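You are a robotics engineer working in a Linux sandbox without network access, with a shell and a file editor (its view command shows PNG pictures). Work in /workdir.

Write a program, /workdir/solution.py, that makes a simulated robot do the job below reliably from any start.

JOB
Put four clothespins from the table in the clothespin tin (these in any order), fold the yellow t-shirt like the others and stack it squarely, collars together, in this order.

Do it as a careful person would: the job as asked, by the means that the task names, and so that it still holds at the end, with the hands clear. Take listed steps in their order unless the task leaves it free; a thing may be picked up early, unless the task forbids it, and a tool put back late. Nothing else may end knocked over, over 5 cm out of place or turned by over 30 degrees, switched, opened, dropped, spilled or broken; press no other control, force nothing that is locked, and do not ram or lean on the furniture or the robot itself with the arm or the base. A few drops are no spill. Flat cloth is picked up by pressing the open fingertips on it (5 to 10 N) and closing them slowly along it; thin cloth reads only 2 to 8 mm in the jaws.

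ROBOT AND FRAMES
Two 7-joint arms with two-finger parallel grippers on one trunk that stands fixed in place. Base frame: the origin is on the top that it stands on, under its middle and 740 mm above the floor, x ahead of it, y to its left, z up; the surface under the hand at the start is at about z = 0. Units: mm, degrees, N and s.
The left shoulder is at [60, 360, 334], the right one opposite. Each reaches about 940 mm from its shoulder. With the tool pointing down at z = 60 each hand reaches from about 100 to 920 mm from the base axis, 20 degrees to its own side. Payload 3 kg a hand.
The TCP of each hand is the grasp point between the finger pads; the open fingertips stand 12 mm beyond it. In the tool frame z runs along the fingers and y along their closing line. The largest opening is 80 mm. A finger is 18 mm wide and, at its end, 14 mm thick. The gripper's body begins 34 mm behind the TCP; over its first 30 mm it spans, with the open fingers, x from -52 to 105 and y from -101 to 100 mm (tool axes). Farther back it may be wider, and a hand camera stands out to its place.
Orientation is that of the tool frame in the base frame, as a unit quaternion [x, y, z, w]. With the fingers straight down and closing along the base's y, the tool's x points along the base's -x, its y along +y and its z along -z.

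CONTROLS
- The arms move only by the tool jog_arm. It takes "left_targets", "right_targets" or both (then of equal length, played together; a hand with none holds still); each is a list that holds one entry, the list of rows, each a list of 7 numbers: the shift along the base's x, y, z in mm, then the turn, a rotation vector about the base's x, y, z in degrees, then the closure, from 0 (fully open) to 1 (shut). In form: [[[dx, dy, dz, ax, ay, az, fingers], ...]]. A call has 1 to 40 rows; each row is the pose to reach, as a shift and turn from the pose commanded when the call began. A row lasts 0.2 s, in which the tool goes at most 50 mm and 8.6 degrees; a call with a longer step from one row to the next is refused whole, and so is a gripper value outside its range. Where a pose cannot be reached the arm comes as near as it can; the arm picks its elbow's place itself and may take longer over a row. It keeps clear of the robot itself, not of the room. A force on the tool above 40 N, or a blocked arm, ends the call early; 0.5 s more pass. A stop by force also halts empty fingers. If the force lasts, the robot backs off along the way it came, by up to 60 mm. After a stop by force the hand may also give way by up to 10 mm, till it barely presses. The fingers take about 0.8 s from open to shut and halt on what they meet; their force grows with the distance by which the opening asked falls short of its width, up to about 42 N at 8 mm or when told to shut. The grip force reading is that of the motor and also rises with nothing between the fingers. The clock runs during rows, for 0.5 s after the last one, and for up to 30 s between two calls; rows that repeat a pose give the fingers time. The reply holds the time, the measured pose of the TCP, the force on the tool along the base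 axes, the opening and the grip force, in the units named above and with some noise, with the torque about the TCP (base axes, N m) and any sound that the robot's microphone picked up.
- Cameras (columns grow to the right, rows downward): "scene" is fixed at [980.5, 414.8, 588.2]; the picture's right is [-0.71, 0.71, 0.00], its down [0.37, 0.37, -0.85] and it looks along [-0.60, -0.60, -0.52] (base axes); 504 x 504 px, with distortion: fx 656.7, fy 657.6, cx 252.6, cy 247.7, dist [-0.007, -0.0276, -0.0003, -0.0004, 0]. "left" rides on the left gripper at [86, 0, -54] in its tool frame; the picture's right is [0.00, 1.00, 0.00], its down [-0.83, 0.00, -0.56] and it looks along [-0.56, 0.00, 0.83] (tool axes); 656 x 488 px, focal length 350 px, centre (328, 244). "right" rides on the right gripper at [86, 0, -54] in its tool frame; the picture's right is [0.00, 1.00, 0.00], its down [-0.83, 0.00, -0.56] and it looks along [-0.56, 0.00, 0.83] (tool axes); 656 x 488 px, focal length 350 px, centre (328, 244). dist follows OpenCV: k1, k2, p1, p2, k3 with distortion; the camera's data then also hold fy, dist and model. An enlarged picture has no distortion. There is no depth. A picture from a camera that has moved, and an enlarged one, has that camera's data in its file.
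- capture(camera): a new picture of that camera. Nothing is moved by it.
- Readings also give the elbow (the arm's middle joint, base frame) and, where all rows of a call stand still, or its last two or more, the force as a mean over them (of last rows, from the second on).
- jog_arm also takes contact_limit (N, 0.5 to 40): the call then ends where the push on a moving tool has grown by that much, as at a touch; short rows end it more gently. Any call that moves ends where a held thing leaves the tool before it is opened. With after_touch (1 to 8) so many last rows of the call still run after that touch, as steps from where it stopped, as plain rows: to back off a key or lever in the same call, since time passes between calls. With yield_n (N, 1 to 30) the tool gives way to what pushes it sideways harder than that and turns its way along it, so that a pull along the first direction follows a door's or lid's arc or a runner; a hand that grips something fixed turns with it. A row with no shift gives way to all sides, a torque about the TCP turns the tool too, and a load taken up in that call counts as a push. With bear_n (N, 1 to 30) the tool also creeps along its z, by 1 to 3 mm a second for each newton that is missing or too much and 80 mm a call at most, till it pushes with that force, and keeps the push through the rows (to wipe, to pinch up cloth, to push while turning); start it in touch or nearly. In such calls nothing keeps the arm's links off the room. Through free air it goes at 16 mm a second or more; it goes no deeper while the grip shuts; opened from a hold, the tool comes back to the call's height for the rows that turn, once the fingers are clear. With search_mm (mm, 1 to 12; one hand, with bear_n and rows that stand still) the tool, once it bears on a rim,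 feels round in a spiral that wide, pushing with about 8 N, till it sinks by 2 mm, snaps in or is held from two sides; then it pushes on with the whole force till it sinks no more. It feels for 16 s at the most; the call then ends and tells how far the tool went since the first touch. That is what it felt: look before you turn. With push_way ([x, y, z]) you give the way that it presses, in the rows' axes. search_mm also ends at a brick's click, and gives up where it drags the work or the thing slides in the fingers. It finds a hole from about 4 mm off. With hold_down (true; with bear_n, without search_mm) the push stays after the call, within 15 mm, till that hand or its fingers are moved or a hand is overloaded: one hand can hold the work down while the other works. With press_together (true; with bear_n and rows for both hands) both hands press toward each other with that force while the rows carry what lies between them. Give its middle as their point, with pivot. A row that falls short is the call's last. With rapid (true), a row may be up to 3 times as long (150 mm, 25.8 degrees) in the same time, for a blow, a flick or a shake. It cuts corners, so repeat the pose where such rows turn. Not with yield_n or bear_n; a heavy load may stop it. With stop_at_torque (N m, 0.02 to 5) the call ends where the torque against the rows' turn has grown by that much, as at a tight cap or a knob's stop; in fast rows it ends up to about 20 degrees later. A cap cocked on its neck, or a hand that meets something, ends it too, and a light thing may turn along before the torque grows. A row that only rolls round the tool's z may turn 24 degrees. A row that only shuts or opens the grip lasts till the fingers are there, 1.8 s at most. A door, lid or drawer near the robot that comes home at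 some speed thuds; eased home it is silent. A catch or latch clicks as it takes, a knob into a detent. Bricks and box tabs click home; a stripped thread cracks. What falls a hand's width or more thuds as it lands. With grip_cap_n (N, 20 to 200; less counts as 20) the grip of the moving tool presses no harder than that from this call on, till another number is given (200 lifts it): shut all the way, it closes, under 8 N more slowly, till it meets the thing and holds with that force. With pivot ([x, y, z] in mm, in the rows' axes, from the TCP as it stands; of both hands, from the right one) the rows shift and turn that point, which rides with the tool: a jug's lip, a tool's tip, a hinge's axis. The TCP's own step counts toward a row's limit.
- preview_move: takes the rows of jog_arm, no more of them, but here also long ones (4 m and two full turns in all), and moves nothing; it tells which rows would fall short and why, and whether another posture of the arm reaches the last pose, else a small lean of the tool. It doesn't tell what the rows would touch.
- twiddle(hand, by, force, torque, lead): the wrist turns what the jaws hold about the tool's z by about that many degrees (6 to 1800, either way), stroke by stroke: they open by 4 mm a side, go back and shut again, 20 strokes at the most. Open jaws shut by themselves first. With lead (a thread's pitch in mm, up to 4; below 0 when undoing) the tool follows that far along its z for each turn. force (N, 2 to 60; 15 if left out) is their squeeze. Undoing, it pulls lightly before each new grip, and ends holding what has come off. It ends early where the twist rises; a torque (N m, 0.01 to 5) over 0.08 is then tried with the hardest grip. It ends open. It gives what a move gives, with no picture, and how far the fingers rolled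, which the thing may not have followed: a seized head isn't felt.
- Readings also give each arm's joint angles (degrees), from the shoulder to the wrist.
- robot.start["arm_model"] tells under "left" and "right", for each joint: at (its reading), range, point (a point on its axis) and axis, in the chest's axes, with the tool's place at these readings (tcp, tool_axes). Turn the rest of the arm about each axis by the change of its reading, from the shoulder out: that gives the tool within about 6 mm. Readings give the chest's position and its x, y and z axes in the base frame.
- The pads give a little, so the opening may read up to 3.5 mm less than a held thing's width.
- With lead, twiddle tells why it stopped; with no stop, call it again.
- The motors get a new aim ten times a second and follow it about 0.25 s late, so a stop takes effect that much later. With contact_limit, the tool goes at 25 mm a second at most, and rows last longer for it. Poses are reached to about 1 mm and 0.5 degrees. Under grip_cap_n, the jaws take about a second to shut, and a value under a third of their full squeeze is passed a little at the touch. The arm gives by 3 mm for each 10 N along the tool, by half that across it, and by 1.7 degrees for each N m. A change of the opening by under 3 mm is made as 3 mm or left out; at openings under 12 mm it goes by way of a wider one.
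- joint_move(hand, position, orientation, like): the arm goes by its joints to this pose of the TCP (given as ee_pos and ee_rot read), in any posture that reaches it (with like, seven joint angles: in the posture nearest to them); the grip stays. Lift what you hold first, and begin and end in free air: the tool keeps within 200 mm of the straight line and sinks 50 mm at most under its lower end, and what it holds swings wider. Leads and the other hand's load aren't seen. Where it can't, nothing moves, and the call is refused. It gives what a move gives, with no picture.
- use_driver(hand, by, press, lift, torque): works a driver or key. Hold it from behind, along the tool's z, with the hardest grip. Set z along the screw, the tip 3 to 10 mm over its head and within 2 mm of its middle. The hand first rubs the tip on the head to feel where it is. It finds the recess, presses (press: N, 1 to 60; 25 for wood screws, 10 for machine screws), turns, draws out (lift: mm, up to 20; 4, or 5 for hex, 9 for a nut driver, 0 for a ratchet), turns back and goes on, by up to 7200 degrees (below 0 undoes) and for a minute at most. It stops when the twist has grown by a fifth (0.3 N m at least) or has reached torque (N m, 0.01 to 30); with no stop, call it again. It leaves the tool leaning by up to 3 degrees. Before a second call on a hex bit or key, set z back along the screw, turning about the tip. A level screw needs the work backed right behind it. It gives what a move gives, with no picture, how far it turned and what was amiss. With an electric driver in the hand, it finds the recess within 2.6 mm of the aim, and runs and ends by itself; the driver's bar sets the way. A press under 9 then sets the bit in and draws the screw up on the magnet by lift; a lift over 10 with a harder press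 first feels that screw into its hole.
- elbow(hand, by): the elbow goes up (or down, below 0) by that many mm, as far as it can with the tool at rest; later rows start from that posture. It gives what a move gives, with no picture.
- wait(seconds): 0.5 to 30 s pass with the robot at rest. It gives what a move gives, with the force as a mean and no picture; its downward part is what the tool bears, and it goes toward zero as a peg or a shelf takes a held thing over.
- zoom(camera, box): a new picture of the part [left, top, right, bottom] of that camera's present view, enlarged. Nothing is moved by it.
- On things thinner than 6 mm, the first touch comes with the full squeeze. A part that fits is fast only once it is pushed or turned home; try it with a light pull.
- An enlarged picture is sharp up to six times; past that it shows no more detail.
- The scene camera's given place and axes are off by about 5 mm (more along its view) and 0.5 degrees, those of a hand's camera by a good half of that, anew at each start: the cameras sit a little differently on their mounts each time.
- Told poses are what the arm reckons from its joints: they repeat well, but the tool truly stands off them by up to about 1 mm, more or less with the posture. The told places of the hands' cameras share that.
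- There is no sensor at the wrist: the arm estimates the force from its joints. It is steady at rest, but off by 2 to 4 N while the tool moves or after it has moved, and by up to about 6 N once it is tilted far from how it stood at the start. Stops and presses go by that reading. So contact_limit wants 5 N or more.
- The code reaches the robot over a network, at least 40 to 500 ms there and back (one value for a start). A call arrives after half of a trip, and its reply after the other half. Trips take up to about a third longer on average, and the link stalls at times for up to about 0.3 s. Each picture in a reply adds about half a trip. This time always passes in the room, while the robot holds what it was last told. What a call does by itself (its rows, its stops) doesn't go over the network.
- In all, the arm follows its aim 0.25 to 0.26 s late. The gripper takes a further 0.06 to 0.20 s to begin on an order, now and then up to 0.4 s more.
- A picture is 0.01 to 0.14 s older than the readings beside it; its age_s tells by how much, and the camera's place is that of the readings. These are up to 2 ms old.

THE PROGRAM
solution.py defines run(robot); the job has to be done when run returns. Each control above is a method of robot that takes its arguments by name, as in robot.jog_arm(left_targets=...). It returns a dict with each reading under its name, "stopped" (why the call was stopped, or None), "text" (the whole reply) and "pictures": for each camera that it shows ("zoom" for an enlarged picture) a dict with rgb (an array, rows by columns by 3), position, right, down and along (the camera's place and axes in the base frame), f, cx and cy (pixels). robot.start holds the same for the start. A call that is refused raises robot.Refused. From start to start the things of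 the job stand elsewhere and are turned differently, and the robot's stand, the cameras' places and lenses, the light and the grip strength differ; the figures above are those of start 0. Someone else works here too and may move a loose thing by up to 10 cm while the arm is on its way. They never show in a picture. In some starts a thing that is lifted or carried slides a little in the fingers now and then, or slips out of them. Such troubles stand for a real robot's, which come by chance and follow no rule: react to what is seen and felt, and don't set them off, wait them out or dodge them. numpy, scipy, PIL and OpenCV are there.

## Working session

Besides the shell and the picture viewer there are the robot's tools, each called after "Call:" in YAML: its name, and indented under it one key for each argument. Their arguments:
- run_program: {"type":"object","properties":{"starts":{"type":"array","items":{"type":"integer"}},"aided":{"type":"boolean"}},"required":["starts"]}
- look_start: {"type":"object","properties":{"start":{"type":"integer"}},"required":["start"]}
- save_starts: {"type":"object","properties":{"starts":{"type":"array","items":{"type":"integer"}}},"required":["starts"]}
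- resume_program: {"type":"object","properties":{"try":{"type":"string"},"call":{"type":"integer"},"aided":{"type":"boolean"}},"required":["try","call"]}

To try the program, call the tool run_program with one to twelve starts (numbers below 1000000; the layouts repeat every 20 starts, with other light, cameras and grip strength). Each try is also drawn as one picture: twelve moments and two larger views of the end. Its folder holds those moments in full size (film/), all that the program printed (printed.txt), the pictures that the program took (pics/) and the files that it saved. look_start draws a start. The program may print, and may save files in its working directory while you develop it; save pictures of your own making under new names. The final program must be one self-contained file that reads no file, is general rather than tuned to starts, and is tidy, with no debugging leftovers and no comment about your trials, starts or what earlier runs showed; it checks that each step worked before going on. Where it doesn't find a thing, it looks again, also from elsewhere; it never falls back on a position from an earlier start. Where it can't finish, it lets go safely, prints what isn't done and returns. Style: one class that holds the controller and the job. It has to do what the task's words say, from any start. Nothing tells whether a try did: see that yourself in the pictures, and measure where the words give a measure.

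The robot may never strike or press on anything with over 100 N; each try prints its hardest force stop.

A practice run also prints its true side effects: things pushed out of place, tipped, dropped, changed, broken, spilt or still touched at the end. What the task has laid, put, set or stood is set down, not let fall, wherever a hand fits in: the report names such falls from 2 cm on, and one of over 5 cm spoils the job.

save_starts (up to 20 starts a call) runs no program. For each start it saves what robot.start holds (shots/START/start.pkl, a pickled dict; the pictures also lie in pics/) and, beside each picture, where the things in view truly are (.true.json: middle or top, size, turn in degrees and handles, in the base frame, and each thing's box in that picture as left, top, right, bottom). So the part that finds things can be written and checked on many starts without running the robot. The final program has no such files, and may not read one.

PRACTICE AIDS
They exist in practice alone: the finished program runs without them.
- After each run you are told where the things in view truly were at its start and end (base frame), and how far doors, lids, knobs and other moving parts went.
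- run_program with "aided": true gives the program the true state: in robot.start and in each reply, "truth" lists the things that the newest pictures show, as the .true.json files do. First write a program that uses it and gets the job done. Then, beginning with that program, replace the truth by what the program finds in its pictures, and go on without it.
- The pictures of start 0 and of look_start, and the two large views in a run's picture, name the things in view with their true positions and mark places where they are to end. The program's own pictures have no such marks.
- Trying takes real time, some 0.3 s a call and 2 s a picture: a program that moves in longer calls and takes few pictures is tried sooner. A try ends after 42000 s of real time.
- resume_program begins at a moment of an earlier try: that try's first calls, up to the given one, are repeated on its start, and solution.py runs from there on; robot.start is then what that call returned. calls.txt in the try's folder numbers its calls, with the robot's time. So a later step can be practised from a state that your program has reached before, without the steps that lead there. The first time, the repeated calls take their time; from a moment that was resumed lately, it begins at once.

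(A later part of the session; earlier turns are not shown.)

View /tmp/a.png

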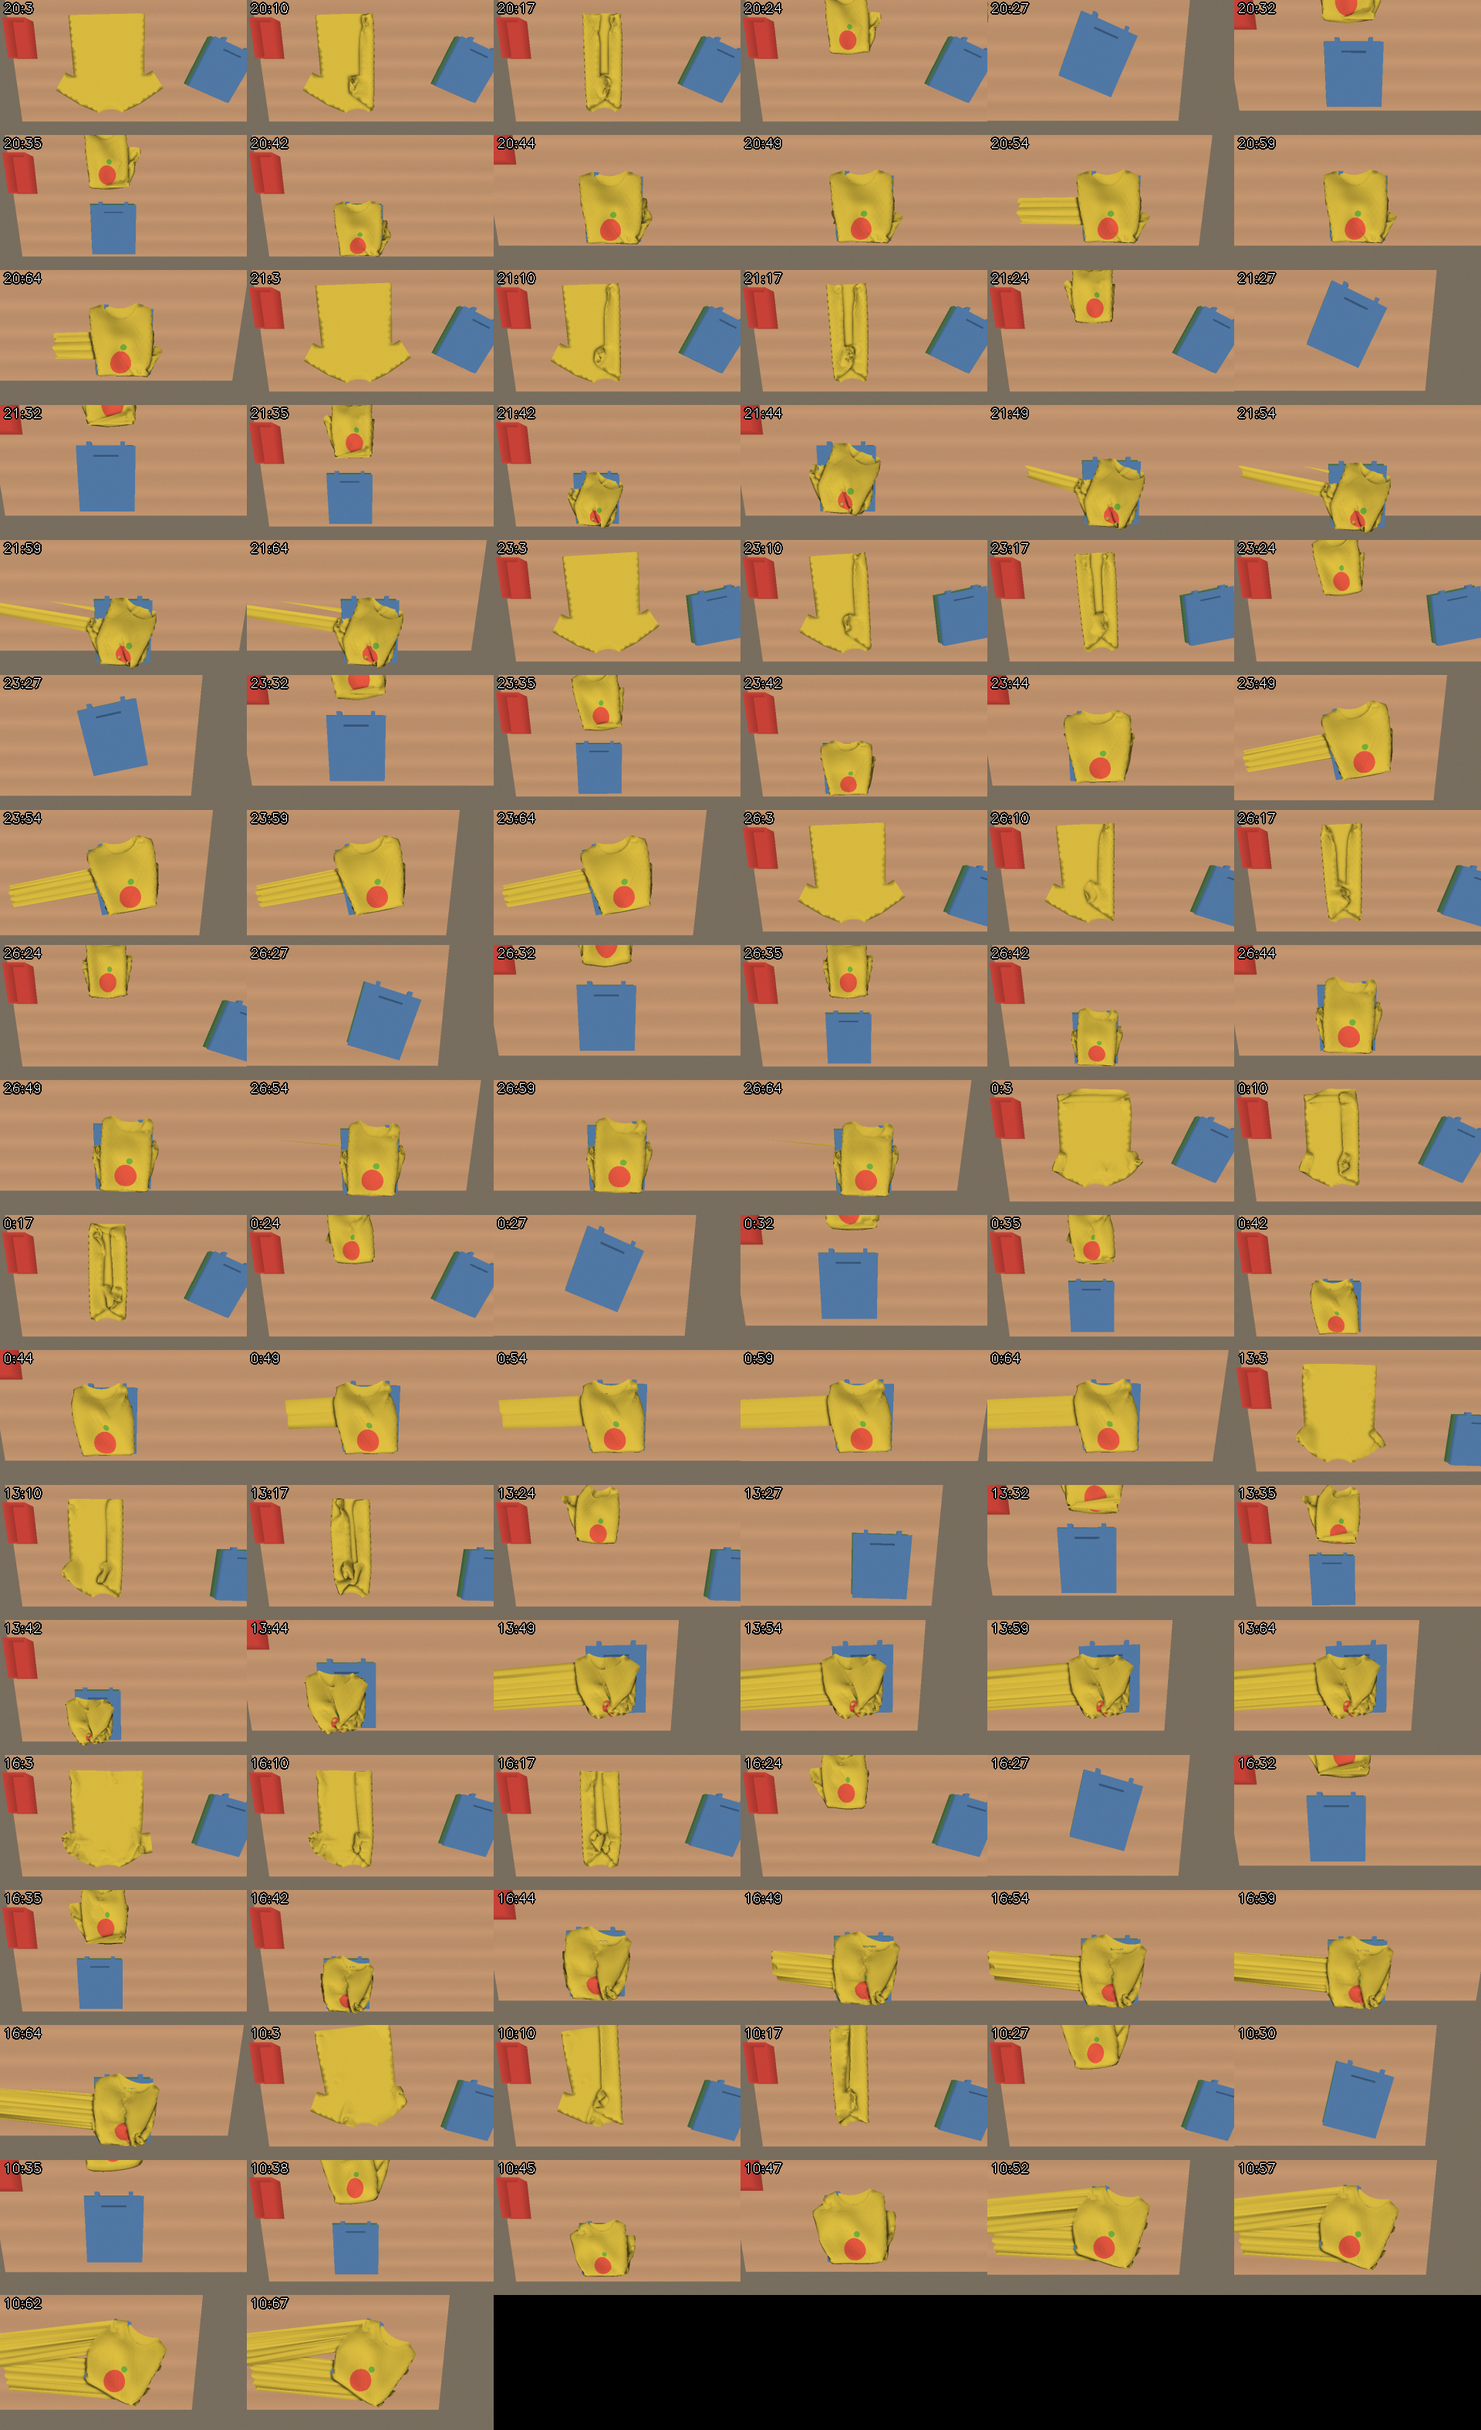

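```bash
cd /workdir; wc -l dev/*.py
```

```text
    24 dev/act.py
    26 dev/arm.py
   275 dev/cloth.py
     7 dev/exp0.py
   102 dev/exp1.py
   137 dev/exp2.py
    23 dev/exp3.py
    13 dev/exp4.py
    13 dev/exp5.py
    22 dev/exp6.py
   148 dev/fake.py
   132 dev/jit.py
   836 dev/job.py
   527 dev/job_v1.py
    95 dev/lib.py
    20 dev/mont.py
     5 dev/realpics.py
    18 dev/runfake.py
    32 dev/tail.py
  2455 total
```

```bash
cd /workdir; sed -n 1,520p dev/job.py
```

```text
"""Put the clothespins in their tin, then fold the yellow t-shirt and stack it on the pile.

Lengths are in mm and angles in degrees, in the base frame.  A hand's yaw is the heading from
its camera to its fingers; the fingers close across that heading.
"""
import cv2
import numpy as np
from scipy.interpolate import CubicHermiteSpline
from scipy.spatial.transform import Rotation

SIDE = {'left': 1, 'right': -1}
SHOULDER = np.array([60.0, 360.0, 333.0])
CAMERA = np.array([86.0, 0.0, -54.0])
FINGER_ROW = 330                        # below this row a hand camera shows the fingers
TIP = 12                                # height of the TCP when the fingertips touch the table
TABLE = (130, 724, -404, 780)           # the part of the table top to work on: x and y limits
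PIN = (106, 16)
TIN = (150, 85)
TIN_HEIGHT = 50
TIN_PARK = np.array([365.0, -347.0])    # where the tin waits while the shirt needs the table
PILE = (229, 189)
PILE_HEIGHT = 42
REST_JOINTS = (0, -17, 0, 143, 0, 52, -60)
# Half of the flat shirt's outline, as (way from the hem, way from the middle line).
SHIRT = np.array([(0, 159), (250, 157), (233, 192), (313, 244), (387, 138), (427, 54), (410, 0)])


class Housework:
    """The controller of both arms and the job they do."""

    def __init__(self, robot):
        self.robot = robot
        self.now = robot.start
        self.aim = {hand: dict(at=self.place(hand), yaw=0.0, pitch=None, opening=80.0)
                    for hand in SIDE}
        self.camera_shift = {hand: self.finger_offset(robot.start['pictures'][hand])
                             for hand in SIDE}
        self.tin = None
        self.pile = None
        self.undone = []

    # ------------------------------------------------------------------ geometry

    @staticmethod
    def way(heading):
        """The unit vector in the table's plane with this heading."""
        return np.array([np.cos(np.radians(heading)), np.sin(np.radians(heading))])

    @staticmethod
    def heading(vector):
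        return np.degrees(np.arctan2(vector[1], vector[0]))

    @staticmethod
    def nearest(angle, to, period=180):
        """The angle, give or take whole periods, that lies nearest to another."""
        return to + (angle - to + period / 2) % period - period / 2

    @staticmethod
    def upright(yaw, pitch=0):
        """Fingers down; a positive pitch swings them toward the camera's side."""
        return Rotation.from_euler('ZY', [yaw, pitch + 180], degrees=True)

    def orientation(self, hand, at, yaw, pitch):
        """The tool's orientation; with no pitch given it leans as little as its reach needs."""
        if pitch is not None:
            return self.upright(yaw, pitch)
        out = np.array(at[:2]) - SHOULDER[:2] * (1, SIDE[hand])
        leans = np.radians(sorted(range(-50, 70), key=abs))
        wrist_out = np.linalg.norm(out) - 207 * np.sin(leans) - 88 * np.cos(leans)
        wrist_up = at[2] + 207 * np.cos(leans) - 88 * np.sin(leans) - SHOULDER[2]
        span = np.hypot(wrist_out, wrist_up)
        lean = leans[np.argmax((wrist_out > 170) & (span > 215) & (span < 675))]
        axis = np.array([out[1], -out[0], 0]) / np.linalg.norm(out)
        return Rotation.from_rotvec(axis * lean) * self.upright(yaw)

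    # ------------------------------------------------------------------ moving

    def place(self, hand):
        return np.array(self.now[hand + '_ee_pos'], float)

    def turn(self, hand):
        return Rotation.from_quat(self.now[hand + '_ee_rot'])

    def width(self, hand):
        return self.now[hand + '_grip_width']

    def jog(self, rows, **options):
        """Play rows for one hand or both; tells whether the call ran to its end."""
        targets = {hand + '_targets': [np.asarray(r, float).tolist()] for hand, r in rows.items()}
        self.now = self.robot.jog_arm(**targets, **options)
        return not self.now['stopped']

    def plan(self, legs, step):
        """The poses and openings, row by row, that lead each hand through the legs."""
        hands = [hand for hand in SIDE if any(hand in leg for leg in legs)]
        track = {hand: [(self.place(hand), self.turn(hand), self.aim[hand]['opening'])]
                 for hand in hands}
        for leg in legs:
            spans, count = {}, 1
            for hand in hands:
                aim = self.aim[hand]
                at, turn, opening = track[hand][-1]
                swing = np.radians([0, 0, leg.get(hand, {}).get('yaw', aim['yaw']) - aim['yaw']])
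                aim.update(leg.get(hand, {}))
                shift = tilt = np.zeros(3)
                if {'at', 'yaw', 'pitch'} & set(leg.get(hand, ())):
                    goal = self.orientation(hand, aim['at'], aim['yaw'], aim['pitch'])
                    shift = aim['at'] - at
                    tilt = (goal * (Rotation.from_rotvec(swing) * turn).inv()).as_rotvec()
                spans[hand] = shift, swing, tilt, aim['opening'] - opening
                spin = np.degrees(np.linalg.norm(swing + tilt))
                count = max(count, int(max(np.linalg.norm(shift) / step, spin / 8.1)) + 1)
            for hand, (shift, swing, tilt, widen) in spans.items():
                at, turn, opening = track[hand][-1]
                track[hand] += [(at + shift * t,
                                 Rotation.from_rotvec(tilt * t) * Rotation.from_rotvec(swing * t) * turn,
                                 opening + widen * t) for t in np.arange(1, count + 1) / count]
        return track

    def move(self, *legs, step=46, **options):
        """Go through legs, each {hand: changes to its aim}; tells whether no touch ended it.

        Only a move with a contact limit may be stopped.  Any other stop, and falling short
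        of the goal, is an error.
        """
        track = self.plan(legs, step)
        while len(next(iter(track.values()))) > 1:
            rows = {hand: np.array([[*(at - start), *(turn * facing.inv()).as_rotvec(degrees=True),
                                     np.clip(1 - opening / 80, 0, 1)] for at, turn, opening in rest[:40]])
                    for hand, ((start, facing, _), *rest) in track.items()}
            count = min(np.cumprod(np.linalg.norm(r[:, 3:6], axis=1) < 170).sum() for r in rows.values())
            track = {hand: poses[count:] for hand, poses in track.items()}
            ended = self.jog({hand: r[:count] for hand, r in rows.items()}, **options)
            if not ended or any(np.linalg.norm(self.place(hand) - poses[0][0]) > 20
                                for hand, poses in track.items()):
                for hand in track:
                    facing = self.heading(self.turn(hand).apply([0, 1, 0])) - 90
                    self.aim[hand].update(at=self.place(hand),
                                          yaw=self.nearest(facing, -60 * SIDE[hand], 360))
                if not ended and 'contact_limit' in options:
                    return False
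                raise RuntimeError('a move fell short: %s' % self.now['stopped'])
        return True

    def above(self, hand, height, **changes):
        """An aim straight over the hand's present one."""
        return dict(at=(*self.aim[hand]['at'][:2], height), **changes)

    def camera_at(self, at, pitch=30):
        """An aim that puts the hand's camera at a place; at pitch 30 it looks straight down."""
        return dict(at=at - self.upright(0, pitch).apply(CAMERA), yaw=0, pitch=pitch)

    @staticmethod
    def aside(hand, yaw=60):
        """An aim out of the other hand's way and out of its view."""
        return dict(at=(480, 380 * SIDE[hand], 270), yaw=-yaw * SIDE[hand], pitch=None)

    def withdraw(self, *hands):
        """Take hands out to their own sides, and set right an elbow that has swung over."""
        self.move({hand: self.aside(hand) for hand in hands})
        for hand in hands:
            if abs(self.now[hand + '_joint angles'][2]) > 25:
                self.now = self.robot.joint_move(hand=hand, position=self.now[hand + '_ee_pos'],
                                                 orientation=self.now[hand + '_ee_rot'],
                                                 like=list(REST_JOINTS))

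    def let_go(self):
        """Set down whatever the hands hold and take them clear."""
        for hand in SIDE:
            self.aim[hand].update(at=self.place(hand), pitch=None)
        holding = [hand for hand in SIDE if self.aim[hand]['opening'] == 0]
        if holding:
            shift = min(0, 620 - max(self.place(hand)[0] for hand in holding))
            self.move({hand: dict(at=self.place(hand) + (shift, 0, 0)) for hand in holding},
                      {hand: dict(at=np.minimum(self.place(hand) + (shift, 0, 0), (1e3, 1e3, 90)))
                       for hand in holding})
            self.move({hand: self.above(hand, TIP + 10) for hand in holding}, contact_limit=12)
            self.move({hand: self.above(hand, self.place(hand)[2] + 4) for hand in holding},
                      {hand: dict(opening=24) for hand in holding})
        self.move({hand: self.above(hand, max(self.place(hand)[2], 130)) for hand in SIDE})
        self.withdraw(*SIDE)

    # ------------------------------------------------------------------ seeing

    @staticmethod
    def finger_offset(picture):
        """How far the camera sits off the fingers' middle, from their mirror line."""
        grey = np.log(cv2.GaussianBlur(picture['rgb'], (0, 0), 1.2).mean(2) + 10)
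        edges = np.clip(cv2.Sobel(grey, -1, 1, 0)[345:430], -0.5, 0.5)
        shifts = np.arange(-40, 41)
        likeness = [-(edges * np.roll(edges[:, ::-1], shift, 1)).sum() for shift in shifts]
        return (shifts[np.argmax(likeness)] - 1) / 2 * 105 / picture['f']

    def look(self, hand):
        picture = dict(self.robot.capture(camera=hand)['pictures'][hand])
        picture['position'] = picture['position'] - picture['right'] * self.camera_shift[hand]
        return picture

    @staticmethod
    def from_above(picture, height, area=TABLE, cell=2):
        """The picture on a level plane: log colours, which cells it shows, and their places."""
        grid = np.stack(np.meshgrid(np.arange(area[0], area[1], cell),
                                    np.arange(area[2], area[3], cell), indexing='ij'), -1)
        rays = np.dstack([grid, np.full(grid.shape[:2], height)]) - picture['position']
        depth = np.maximum(rays @ picture['along'], 1)
        column = (picture['cx'] + picture['f'] * (rays @ picture['right']) / depth).astype('f4')
        row = (picture['cy'] + picture['f'] * (rays @ picture['down']) / depth).astype('f4')
        seen = (column > 1) & (column < picture['rgb'].shape[1] - 2) & (row > 1) & (row < FINGER_ROW)
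        rgb = cv2.remap(cv2.GaussianBlur(picture['rgb'], (0, 0), 0.7), column, row, cv2.INTER_LINEAR)
        seen &= (grid[..., 0] < TABLE[1] + 12 + height) & (grid[..., 1] > TABLE[2] - 8)
        return np.log(rgb.astype('f4') + 6), seen, grid.astype(float)

    @staticmethod
    def tints(colours, seen):
        """How much redder and how much less blue than the table's wood each cell is."""
        red, warm = colours[..., 0] - colours[..., 1], colours[..., 1] - colours[..., 2]
        wood = seen & (red > 0.08) & (red < 0.55) & (warm - red < 0.25)
        if not wood.any():
            return red - 0.25, warm - 0.3
        return red - np.median(red[wood]), warm - np.median(warm[wood])

    def yellow(self, colours, seen):
        """Which cells are yellow; where the light is glaring, a pale yellow counts."""
        red, warm = self.tints(colours, seen)
        green = np.exp(colours[..., 1])
        return ((warm - red > np.where(green > 250, 0.1, 0.22)) & ((warm > 0.12) | (green > 215))
                & (red > -0.45) & (green > 24) & seen)

    def find_boxes(self, field, grid, size, rim, headings):
        """Rate each cell as the middle of a rectangle that is set inside its rim and clear outside."""
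        cell = grid[1, 0, 0] - grid[0, 0, 0]
        reach = int((np.hypot(*size) / 2 + rim + 6) / cell)
        offsets = np.dstack(np.mgrid[-reach:reach + 1, -reach:reach + 1]) * cell
        scores = []
        for heading in headings:
            outside = np.maximum(abs(offsets @ self.way(heading)) - size[0] / 2,
                                 abs(offsets @ self.way(heading + 90)) - size[1] / 2)
            inner, outer = (np.clip((rim / 2 - abs(outside - middle)) / cell + 0.5, 0, 1)
                            for middle in (-rim / 2, rim / 2 + 1))
            kernel = (inner / inner.sum() - outer / outer.sum()).astype('f4')
            scores.append(cv2.filter2D(field.astype('f4'), -1, kernel,
                                       borderType=cv2.BORDER_CONSTANT))
        return np.max(scores, 0), np.asarray(headings)[np.argmax(scores, 0)]

    def find_box(self, field, grid, size, rim, least):
        """The middle and heading of the best such rectangle, or None if it rates too low."""
        headings = np.arange(0, 180, 4.0)
        for _ in range(2):
            score, heading = self.find_boxes(field, grid, size, rim, headings)
            best = np.unravel_index(score.argmax(), score.shape)
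            headings = heading[best] + np.arange(-3, 4.0)
        return (grid[best], heading[best]) if score[best] > least else None

    def within(self, grid, box, size, margin):
        """Which places lie in a rectangle, given by its middle and heading, or near it."""
        offsets = grid - box[0]
        return ((abs(offsets @ self.way(box[1])) < size[0] / 2 + margin)
                & (abs(offsets @ self.way(box[1] + 90)) < size[1] / 2 + margin))

    @staticmethod
    def around(middle, reach):
        return middle[0] - reach, middle[0] + reach, middle[1] - reach, middle[1] + reach

    def find_tin(self, picture, area=(200, 730, -420, 200), cell=2):
        """The tin stands where both its foot and its rim would show red in the picture."""
        red = []
        for height in (2, TIN_HEIGHT):
            colours, seen, grid = self.from_above(picture, height, area, cell)
            mask = np.uint8((self.tints(colours, seen)[0] > 0.25) & seen)
            for outline in cv2.findContours(mask, cv2.RETR_EXTERNAL, cv2.CHAIN_APPROX_SIMPLE)[0]:
                cv2.fillConvexPoly(mask, cv2.convexHull(outline), 1)
            red.append(np.where(seen, mask, np.nan))
        tin = self.find_box(np.nan_to_num(np.fmin(*red), nan=0.5), grid, TIN, 6, 0.42)
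        return tin and (tin[0], self.nearest(tin[1], self.tin[1] if self.tin else 90))

    def find_pins(self, picture, area=TABLE, cell=2, headings=np.arange(0, 180, 4.0)):
        """The middle and heading of each clothespin that lies on the table outside the tin."""
        colours, seen, grid = self.from_above(picture, PIN[1] * 0.7, area, cell)
        levels = np.uint8(colours * 45)
        levels[~seen] = np.median(levels[seen], 0)
        wood = (cv2.medianBlur(levels, 80 // cell + 1) + 0.5) / 45
        lift = colours - wood
        light = lift[..., 1] + lift[..., 2]
        headroom = np.clip(0.6 * (np.log(261) - wood[..., 1:]).sum(2), 0.12, 0.5)
        pale = np.clip(np.minimum(light, 3 * (light - 2 * lift[..., 0])) / headroom, 0, 1) * seen
        score, heading = self.find_boxes(pale, grid, PIN, 8, headings)
        score[self.within(grid, self.tin, TIN, 5)] = 0
        score[cv2.erode(np.uint8(seen), np.ones((30 // cell,) * 2)) == 0] = 0
        heap = cv2.erode(np.uint8(self.yellow(colours, seen)), np.ones((40 // cell,) * 2))
        score[cv2.dilate(heap, np.ones((60 // cell,) * 2)) > 0] = 0
        pins = []
        while score.max() > 0.5:
            best = np.unravel_index(score.argmax(), score.shape)
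            pins.append((grid[best], heading[best]))
            score[self.within(grid, pins[-1], (160, 0), 14)] = 0
        return pins

    @staticmethod
    def largest_patch(mask):
        """The largest connected part of a mask, with its holes filled."""
        mask = cv2.morphologyEx(np.uint8(mask), cv2.MORPH_CLOSE, np.ones((3, 3)))
        mask = cv2.morphologyEx(mask, cv2.MORPH_OPEN, np.ones((3, 3)))
        outlines = cv2.findContours(mask, cv2.RETR_EXTERNAL, cv2.CHAIN_APPROX_NONE)[0]
        mask[:] = 0
        if outlines:
            cv2.drawContours(mask, [max(outlines, key=cv2.contourArea)], 0, 1, cv2.FILLED)
        return mask > 0

    def find_shirt(self, picture, height=5):
        """The places that the yellow shirt covers, and whether its red print shows."""
        colours, seen, grid = self.from_above(picture, height, (130, 780, -420, 780))
        ink = (self.tints(colours, seen)[0] > 0.25) & seen & ~self.within(grid, self.tin, TIN, 45)
        mask = self.largest_patch(self.yellow(colours, seen) | ink)
        if mask.sum() < 1500:
            raise RuntimeError('the yellow shirt is not in view')
        return grid[mask], (mask & ink).sum() > 80

    def local(self, places, frame):
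        """Places as (along, across) in a frame that is given by its origin and heading."""
        return (places - frame[0]) @ np.array([self.way(frame[1]), self.way(frame[1] + 90)]).T

    def world(self, frame, along, across):
        return frame[0] + along * self.way(frame[1]) + across * self.way(frame[1] + 90)

    def rectangle(self, places, toward):
        """The tightest rectangle round places, headed within 45 degrees of a heading; its size."""
        middle, _, angle = cv2.minAreaRect(np.float32(places))
        frame = np.array(middle), self.nearest(angle, toward, 90)
        return frame, np.ptp(self.local(places, frame), axis=0)

    def find_pile(self, picture):
        """The blue shirt's middle and the heading of its collar, where its outline is notched."""
        colours, seen, grid = self.from_above(picture, PILE_HEIGHT - 8, (200, 780, -200, 780))
        blue = grid[self.largest_patch((colours[..., 2] - colours[..., 0] > 0.15) & seen)]
        if len(blue) * 4 < 0.7 * PILE[0] * PILE[1]:
            return None
        frame, size = self.rectangle(blue, 0)
        frame = frame[0], frame[1] + 90 * (size[1] > size[0])
        along = self.local(blue, frame)[:, 0]
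        collar_ahead = (along > along.max() - 16).sum() < (along < along.min() + 16).sum()
        return frame[0], self.nearest(frame[1] + 180 * (not collar_ahead), 180, 360)

    def find_hem(self, cloth):
        """Match the hem, the sides and the start of the sleeves to the cloth's outline.

        Gives the hem's middle with the heading to the collar, and a rating that is near 1
        where all of them show.
        """
        cell, reach = 5, 78
        corner = cloth.mean(0) - cell * 70
        mask = np.zeros((140, 140), 'u1')
        mask[tuple(np.clip(np.rint((cloth - corner) / cell).astype(int), 0, 139).T)] = 1
        depth = sum(cv2.distanceTransform(side, cv2.DIST_L2, 3) for side in (mask, 1 - mask))
        on_rim = np.exp(-(depth * cell / 14) ** 2)
        offsets = np.dstack(np.mgrid[-reach:reach + 1, -reach:reach + 1]) * cell

        def mean(field, weights):
            return cv2.filter2D(np.float32(field), -1, np.float32(weights / weights.sum()),
                                borderType=cv2.BORDER_CONSTANT)

        def rate(heading):
            along, across = np.moveaxis(self.local(offsets, (0, heading)), -1, 0)
            out = np.maximum(-along, abs(across) - SHIRT[1, 1])
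            sleeves = (abs(out - 35) < 25) & (abs(along - 290) < 58)
            score = (mean(on_rim, (abs(out) < 3) * np.clip(1 - along / 240, 0, 1))
                     + mean(mask, (out < -15) & (along < 240)) - 1
                     - np.sqrt(abs(mean(mask, (abs(out - 42) < 28) & (along < 190))))
                     + sum(np.minimum(mean(mask, sleeves & (across * side > 0)), 0.12)
                           for side in (1, -1)))
            return score.max(), heading, corner + cell * np.array(divmod(score.argmax(), 140))

        rough = max(map(rate, range(0, 360, 6)))[1]
        score, heading, middle = max(map(rate, rough + np.arange(-3, 4)))
        return (middle, self.nearest(heading, 0, 360)), score

    @staticmethod
    def edge(flat, at):
        """How far places reach in their first coordinate, near a value of their second."""
        return flat[abs(flat[:, 1] - at) < 6, 0].max(initial=-999)

    def flaws(self, cloth, frame):
        """By how much the spread shirt's length, sides and shoulders miss the flat outline."""
        flat = self.local(cloth, frame)
        top = [self.edge(flat, across) - np.interp(abs(across), *SHIRT[:2:-1].T[::-1])
               for across in range(-120, 121, 10)]
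        sides = [self.edge(flat[:, ::-1] * (side, 1), along) - SHIRT[1, 1]
                 for along in range(30, 171, 20) for side in (1, -1)]
        return -np.median(top), np.abs(sides).max(), np.abs(top - np.median(top)).max()

    # ------------------------------------------------------------------ clothespins

    def survey_pins(self):
        """Look down with the right hand, from elsewhere if need be; finds the tin and the pins."""
        for view in ((510, -150, 500), (450, -220, 570), (520, -20, 570)):
            self.move({'right': self.camera_at(view, 24), 'left': self.aside('left')})
            picture = self.look('right')
            tin = self.find_tin(picture)
            if tin:
                self.tin = tin
                return self.find_pins(picture)
        raise RuntimeError('the tin is not in view')

    def room_beside(self, pin, others):
        """The distance from a pin's middle to the nearest other pin."""
        along = np.linspace(-0.5, 0.5, 12)[:, None] * PIN[0]
        return min([np.linalg.norm(middle + along * self.way(heading) - pin[0], axis=1).min()
                    for middle, heading in others] + [100])

    def lower(self, hand, height):
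        """Go down gently to a height; tells whether nothing was in the way."""
        for _ in range(2):
            self.move({hand: self.above(hand, height)}, contact_limit=12)
            if self.place(hand)[2] < height + 4:
                return True
            self.move({hand: self.above(hand, self.place(hand)[2] + 4)})
        return False

    def take_pin(self, pin):
        """Pick up a pin after a close look at it; tells whether it is in the fingers."""
        yaw = self.nearest(pin[1], 45)
        self.move({'right': dict(at=(*pin[0], 105), yaw=yaw, pitch=0, opening=30)})
        found = self.find_pins(self.look('right'), self.around(pin[0], 90), 1,
                               yaw + np.arange(-10, 11, 2.0))
        found = [near for near in found if self.within(near[0], pin, (70, 28), 0)]
        if not found:
            return False
        middle, yaw = found[0]
        self.move({'right': dict(at=(*middle, 60), yaw=yaw)}, {'right': dict(at=(*middle, 34))})
        if self.lower('right', TIP + 6):
            self.move({'right': dict(opening=0)}, grip_cap_n=200)
            if 10 < self.width('right') < 21:
                return True
        self.move({'right': dict(opening=30)}, {'right': self.above('right', 90)})
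        return False

    def hover_at_tin(self, across, **changes):
        """Bring the right hand over the tin, this far from its middle line, checking where it is."""
        def over(along, height):
            return {'right': dict(at=(*self.world(self.tin, along, across), height),
                                  yaw=self.tin[1], pitch=0, **changes)}

        for _ in range(3):
            self.move({'right': self.above('right', max(self.place('right')[2], 90))}, over(-8, 125))
            tin = self.find_tin(self.look('right'), self.around(self.tin[0], 130), 1)
            if tin and np.linalg.norm(tin[0] - self.tin[0]) < 20:
                self.tin = tin
                self.move(over(0, 76))
                return
            self.survey_pins()
        raise RuntimeError('the tin is not where it was seen')

    def put_pin(self, count):
        """Set the held pin down in the tin, beside or on those that are there already."""
        self.hover_at_tin(9 if count % 2 else -9)
        if self.width('right') < 10:
            raise RuntimeError('a clothespin slipped out')
        self.lower('right', (35, 35, 40, 49)[min(count, 3)])
        if self.place('right')[2] > 64:
            raise RuntimeError('a clothespin did not go into the tin')
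        self.move({'right': dict(opening=22)}, {'right': self.above('right', 100)})

    def fill_tin(self):
        """Put the pins in the tin, until a look from above shows none outside it."""
        pins, missed, placed = [], [], 0
        for _ in range(14):
            try:
                pins = pins or self.survey_pins()
                if not pins and placed < 4:
                    self.move({'right': self.camera_at((560, -60, 540), 24)})
                    pins = self.find_pins(self.look('right'))
                misses = [sum(np.linalg.norm(pin[0] - at) < 15 for at in missed) for pin in pins]
                if min(misses, default=3) > 2:
                    break
                ease = [self.room_beside(pin, pins[:i] + pins[i + 1:]) - 100 * misses[i]
                        for i, pin in enumerate(pins)]
                pin = pins.pop(int(np.argmax(ease)))
                if self.take_pin(pin):
                    self.put_pin(placed)
                    placed += 1
                else:
                    missed.append(pin[0])
                    pins = []
            except (RuntimeError, self.robot.Refused) as trouble:
                print('Clothespins:', trouble)
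                self.let_go()
                pins = []
        if placed < 4 or pins:
            print('Not done: not all four clothespins were seen to go into the tin.')

    def slide_tin(self, middle, heading):
        """Slide the tin by its long wall to a place and heading, and check that it is there."""
        wall = 2 - TIN[1] / 2

        def carry(at, yaw, inland=0):
            at = np.array([at[0], max(at[1], TABLE[2] + inland)])
            return {'right': dict(at=(*self.world((at, yaw), 0, wall), 50), yaw=yaw)}

        for _ in range(4):
            self.hover_at_tin(wall, opening=24)
            if self.lower('right', 50):
                self.move({'right': dict(opening=0)})
                self.move(carry(*self.tin, 105), carry(middle, heading, 105), carry(middle, heading),
                          {'right': dict(opening=22)}, step=30)
                self.tin = middle, heading
            self.move({'right': self.above('right', 110)},
                      {'right': self.camera_at((max(middle[0], 400) + 30, middle[1] + 30, 360), 24)})
            tin = self.find_tin(self.look('right'))
            if tin:
                self.tin = tin
            else:
                self.survey_pins()
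            if np.linalg.norm(self.tin[0] - middle) < 15 and abs(self.tin[1] - heading) < 10:
                return
        raise RuntimeError('the tin could not be moved')

    # ------------------------------------------------------------------ the pile

    def look_at_pile(self, stacked=False):
        """Find the pile anew: by its blue shirt, or by the yellow one once that lies on it."""
        near = self.pile[0] if self.pile else np.array([530, 520])
```

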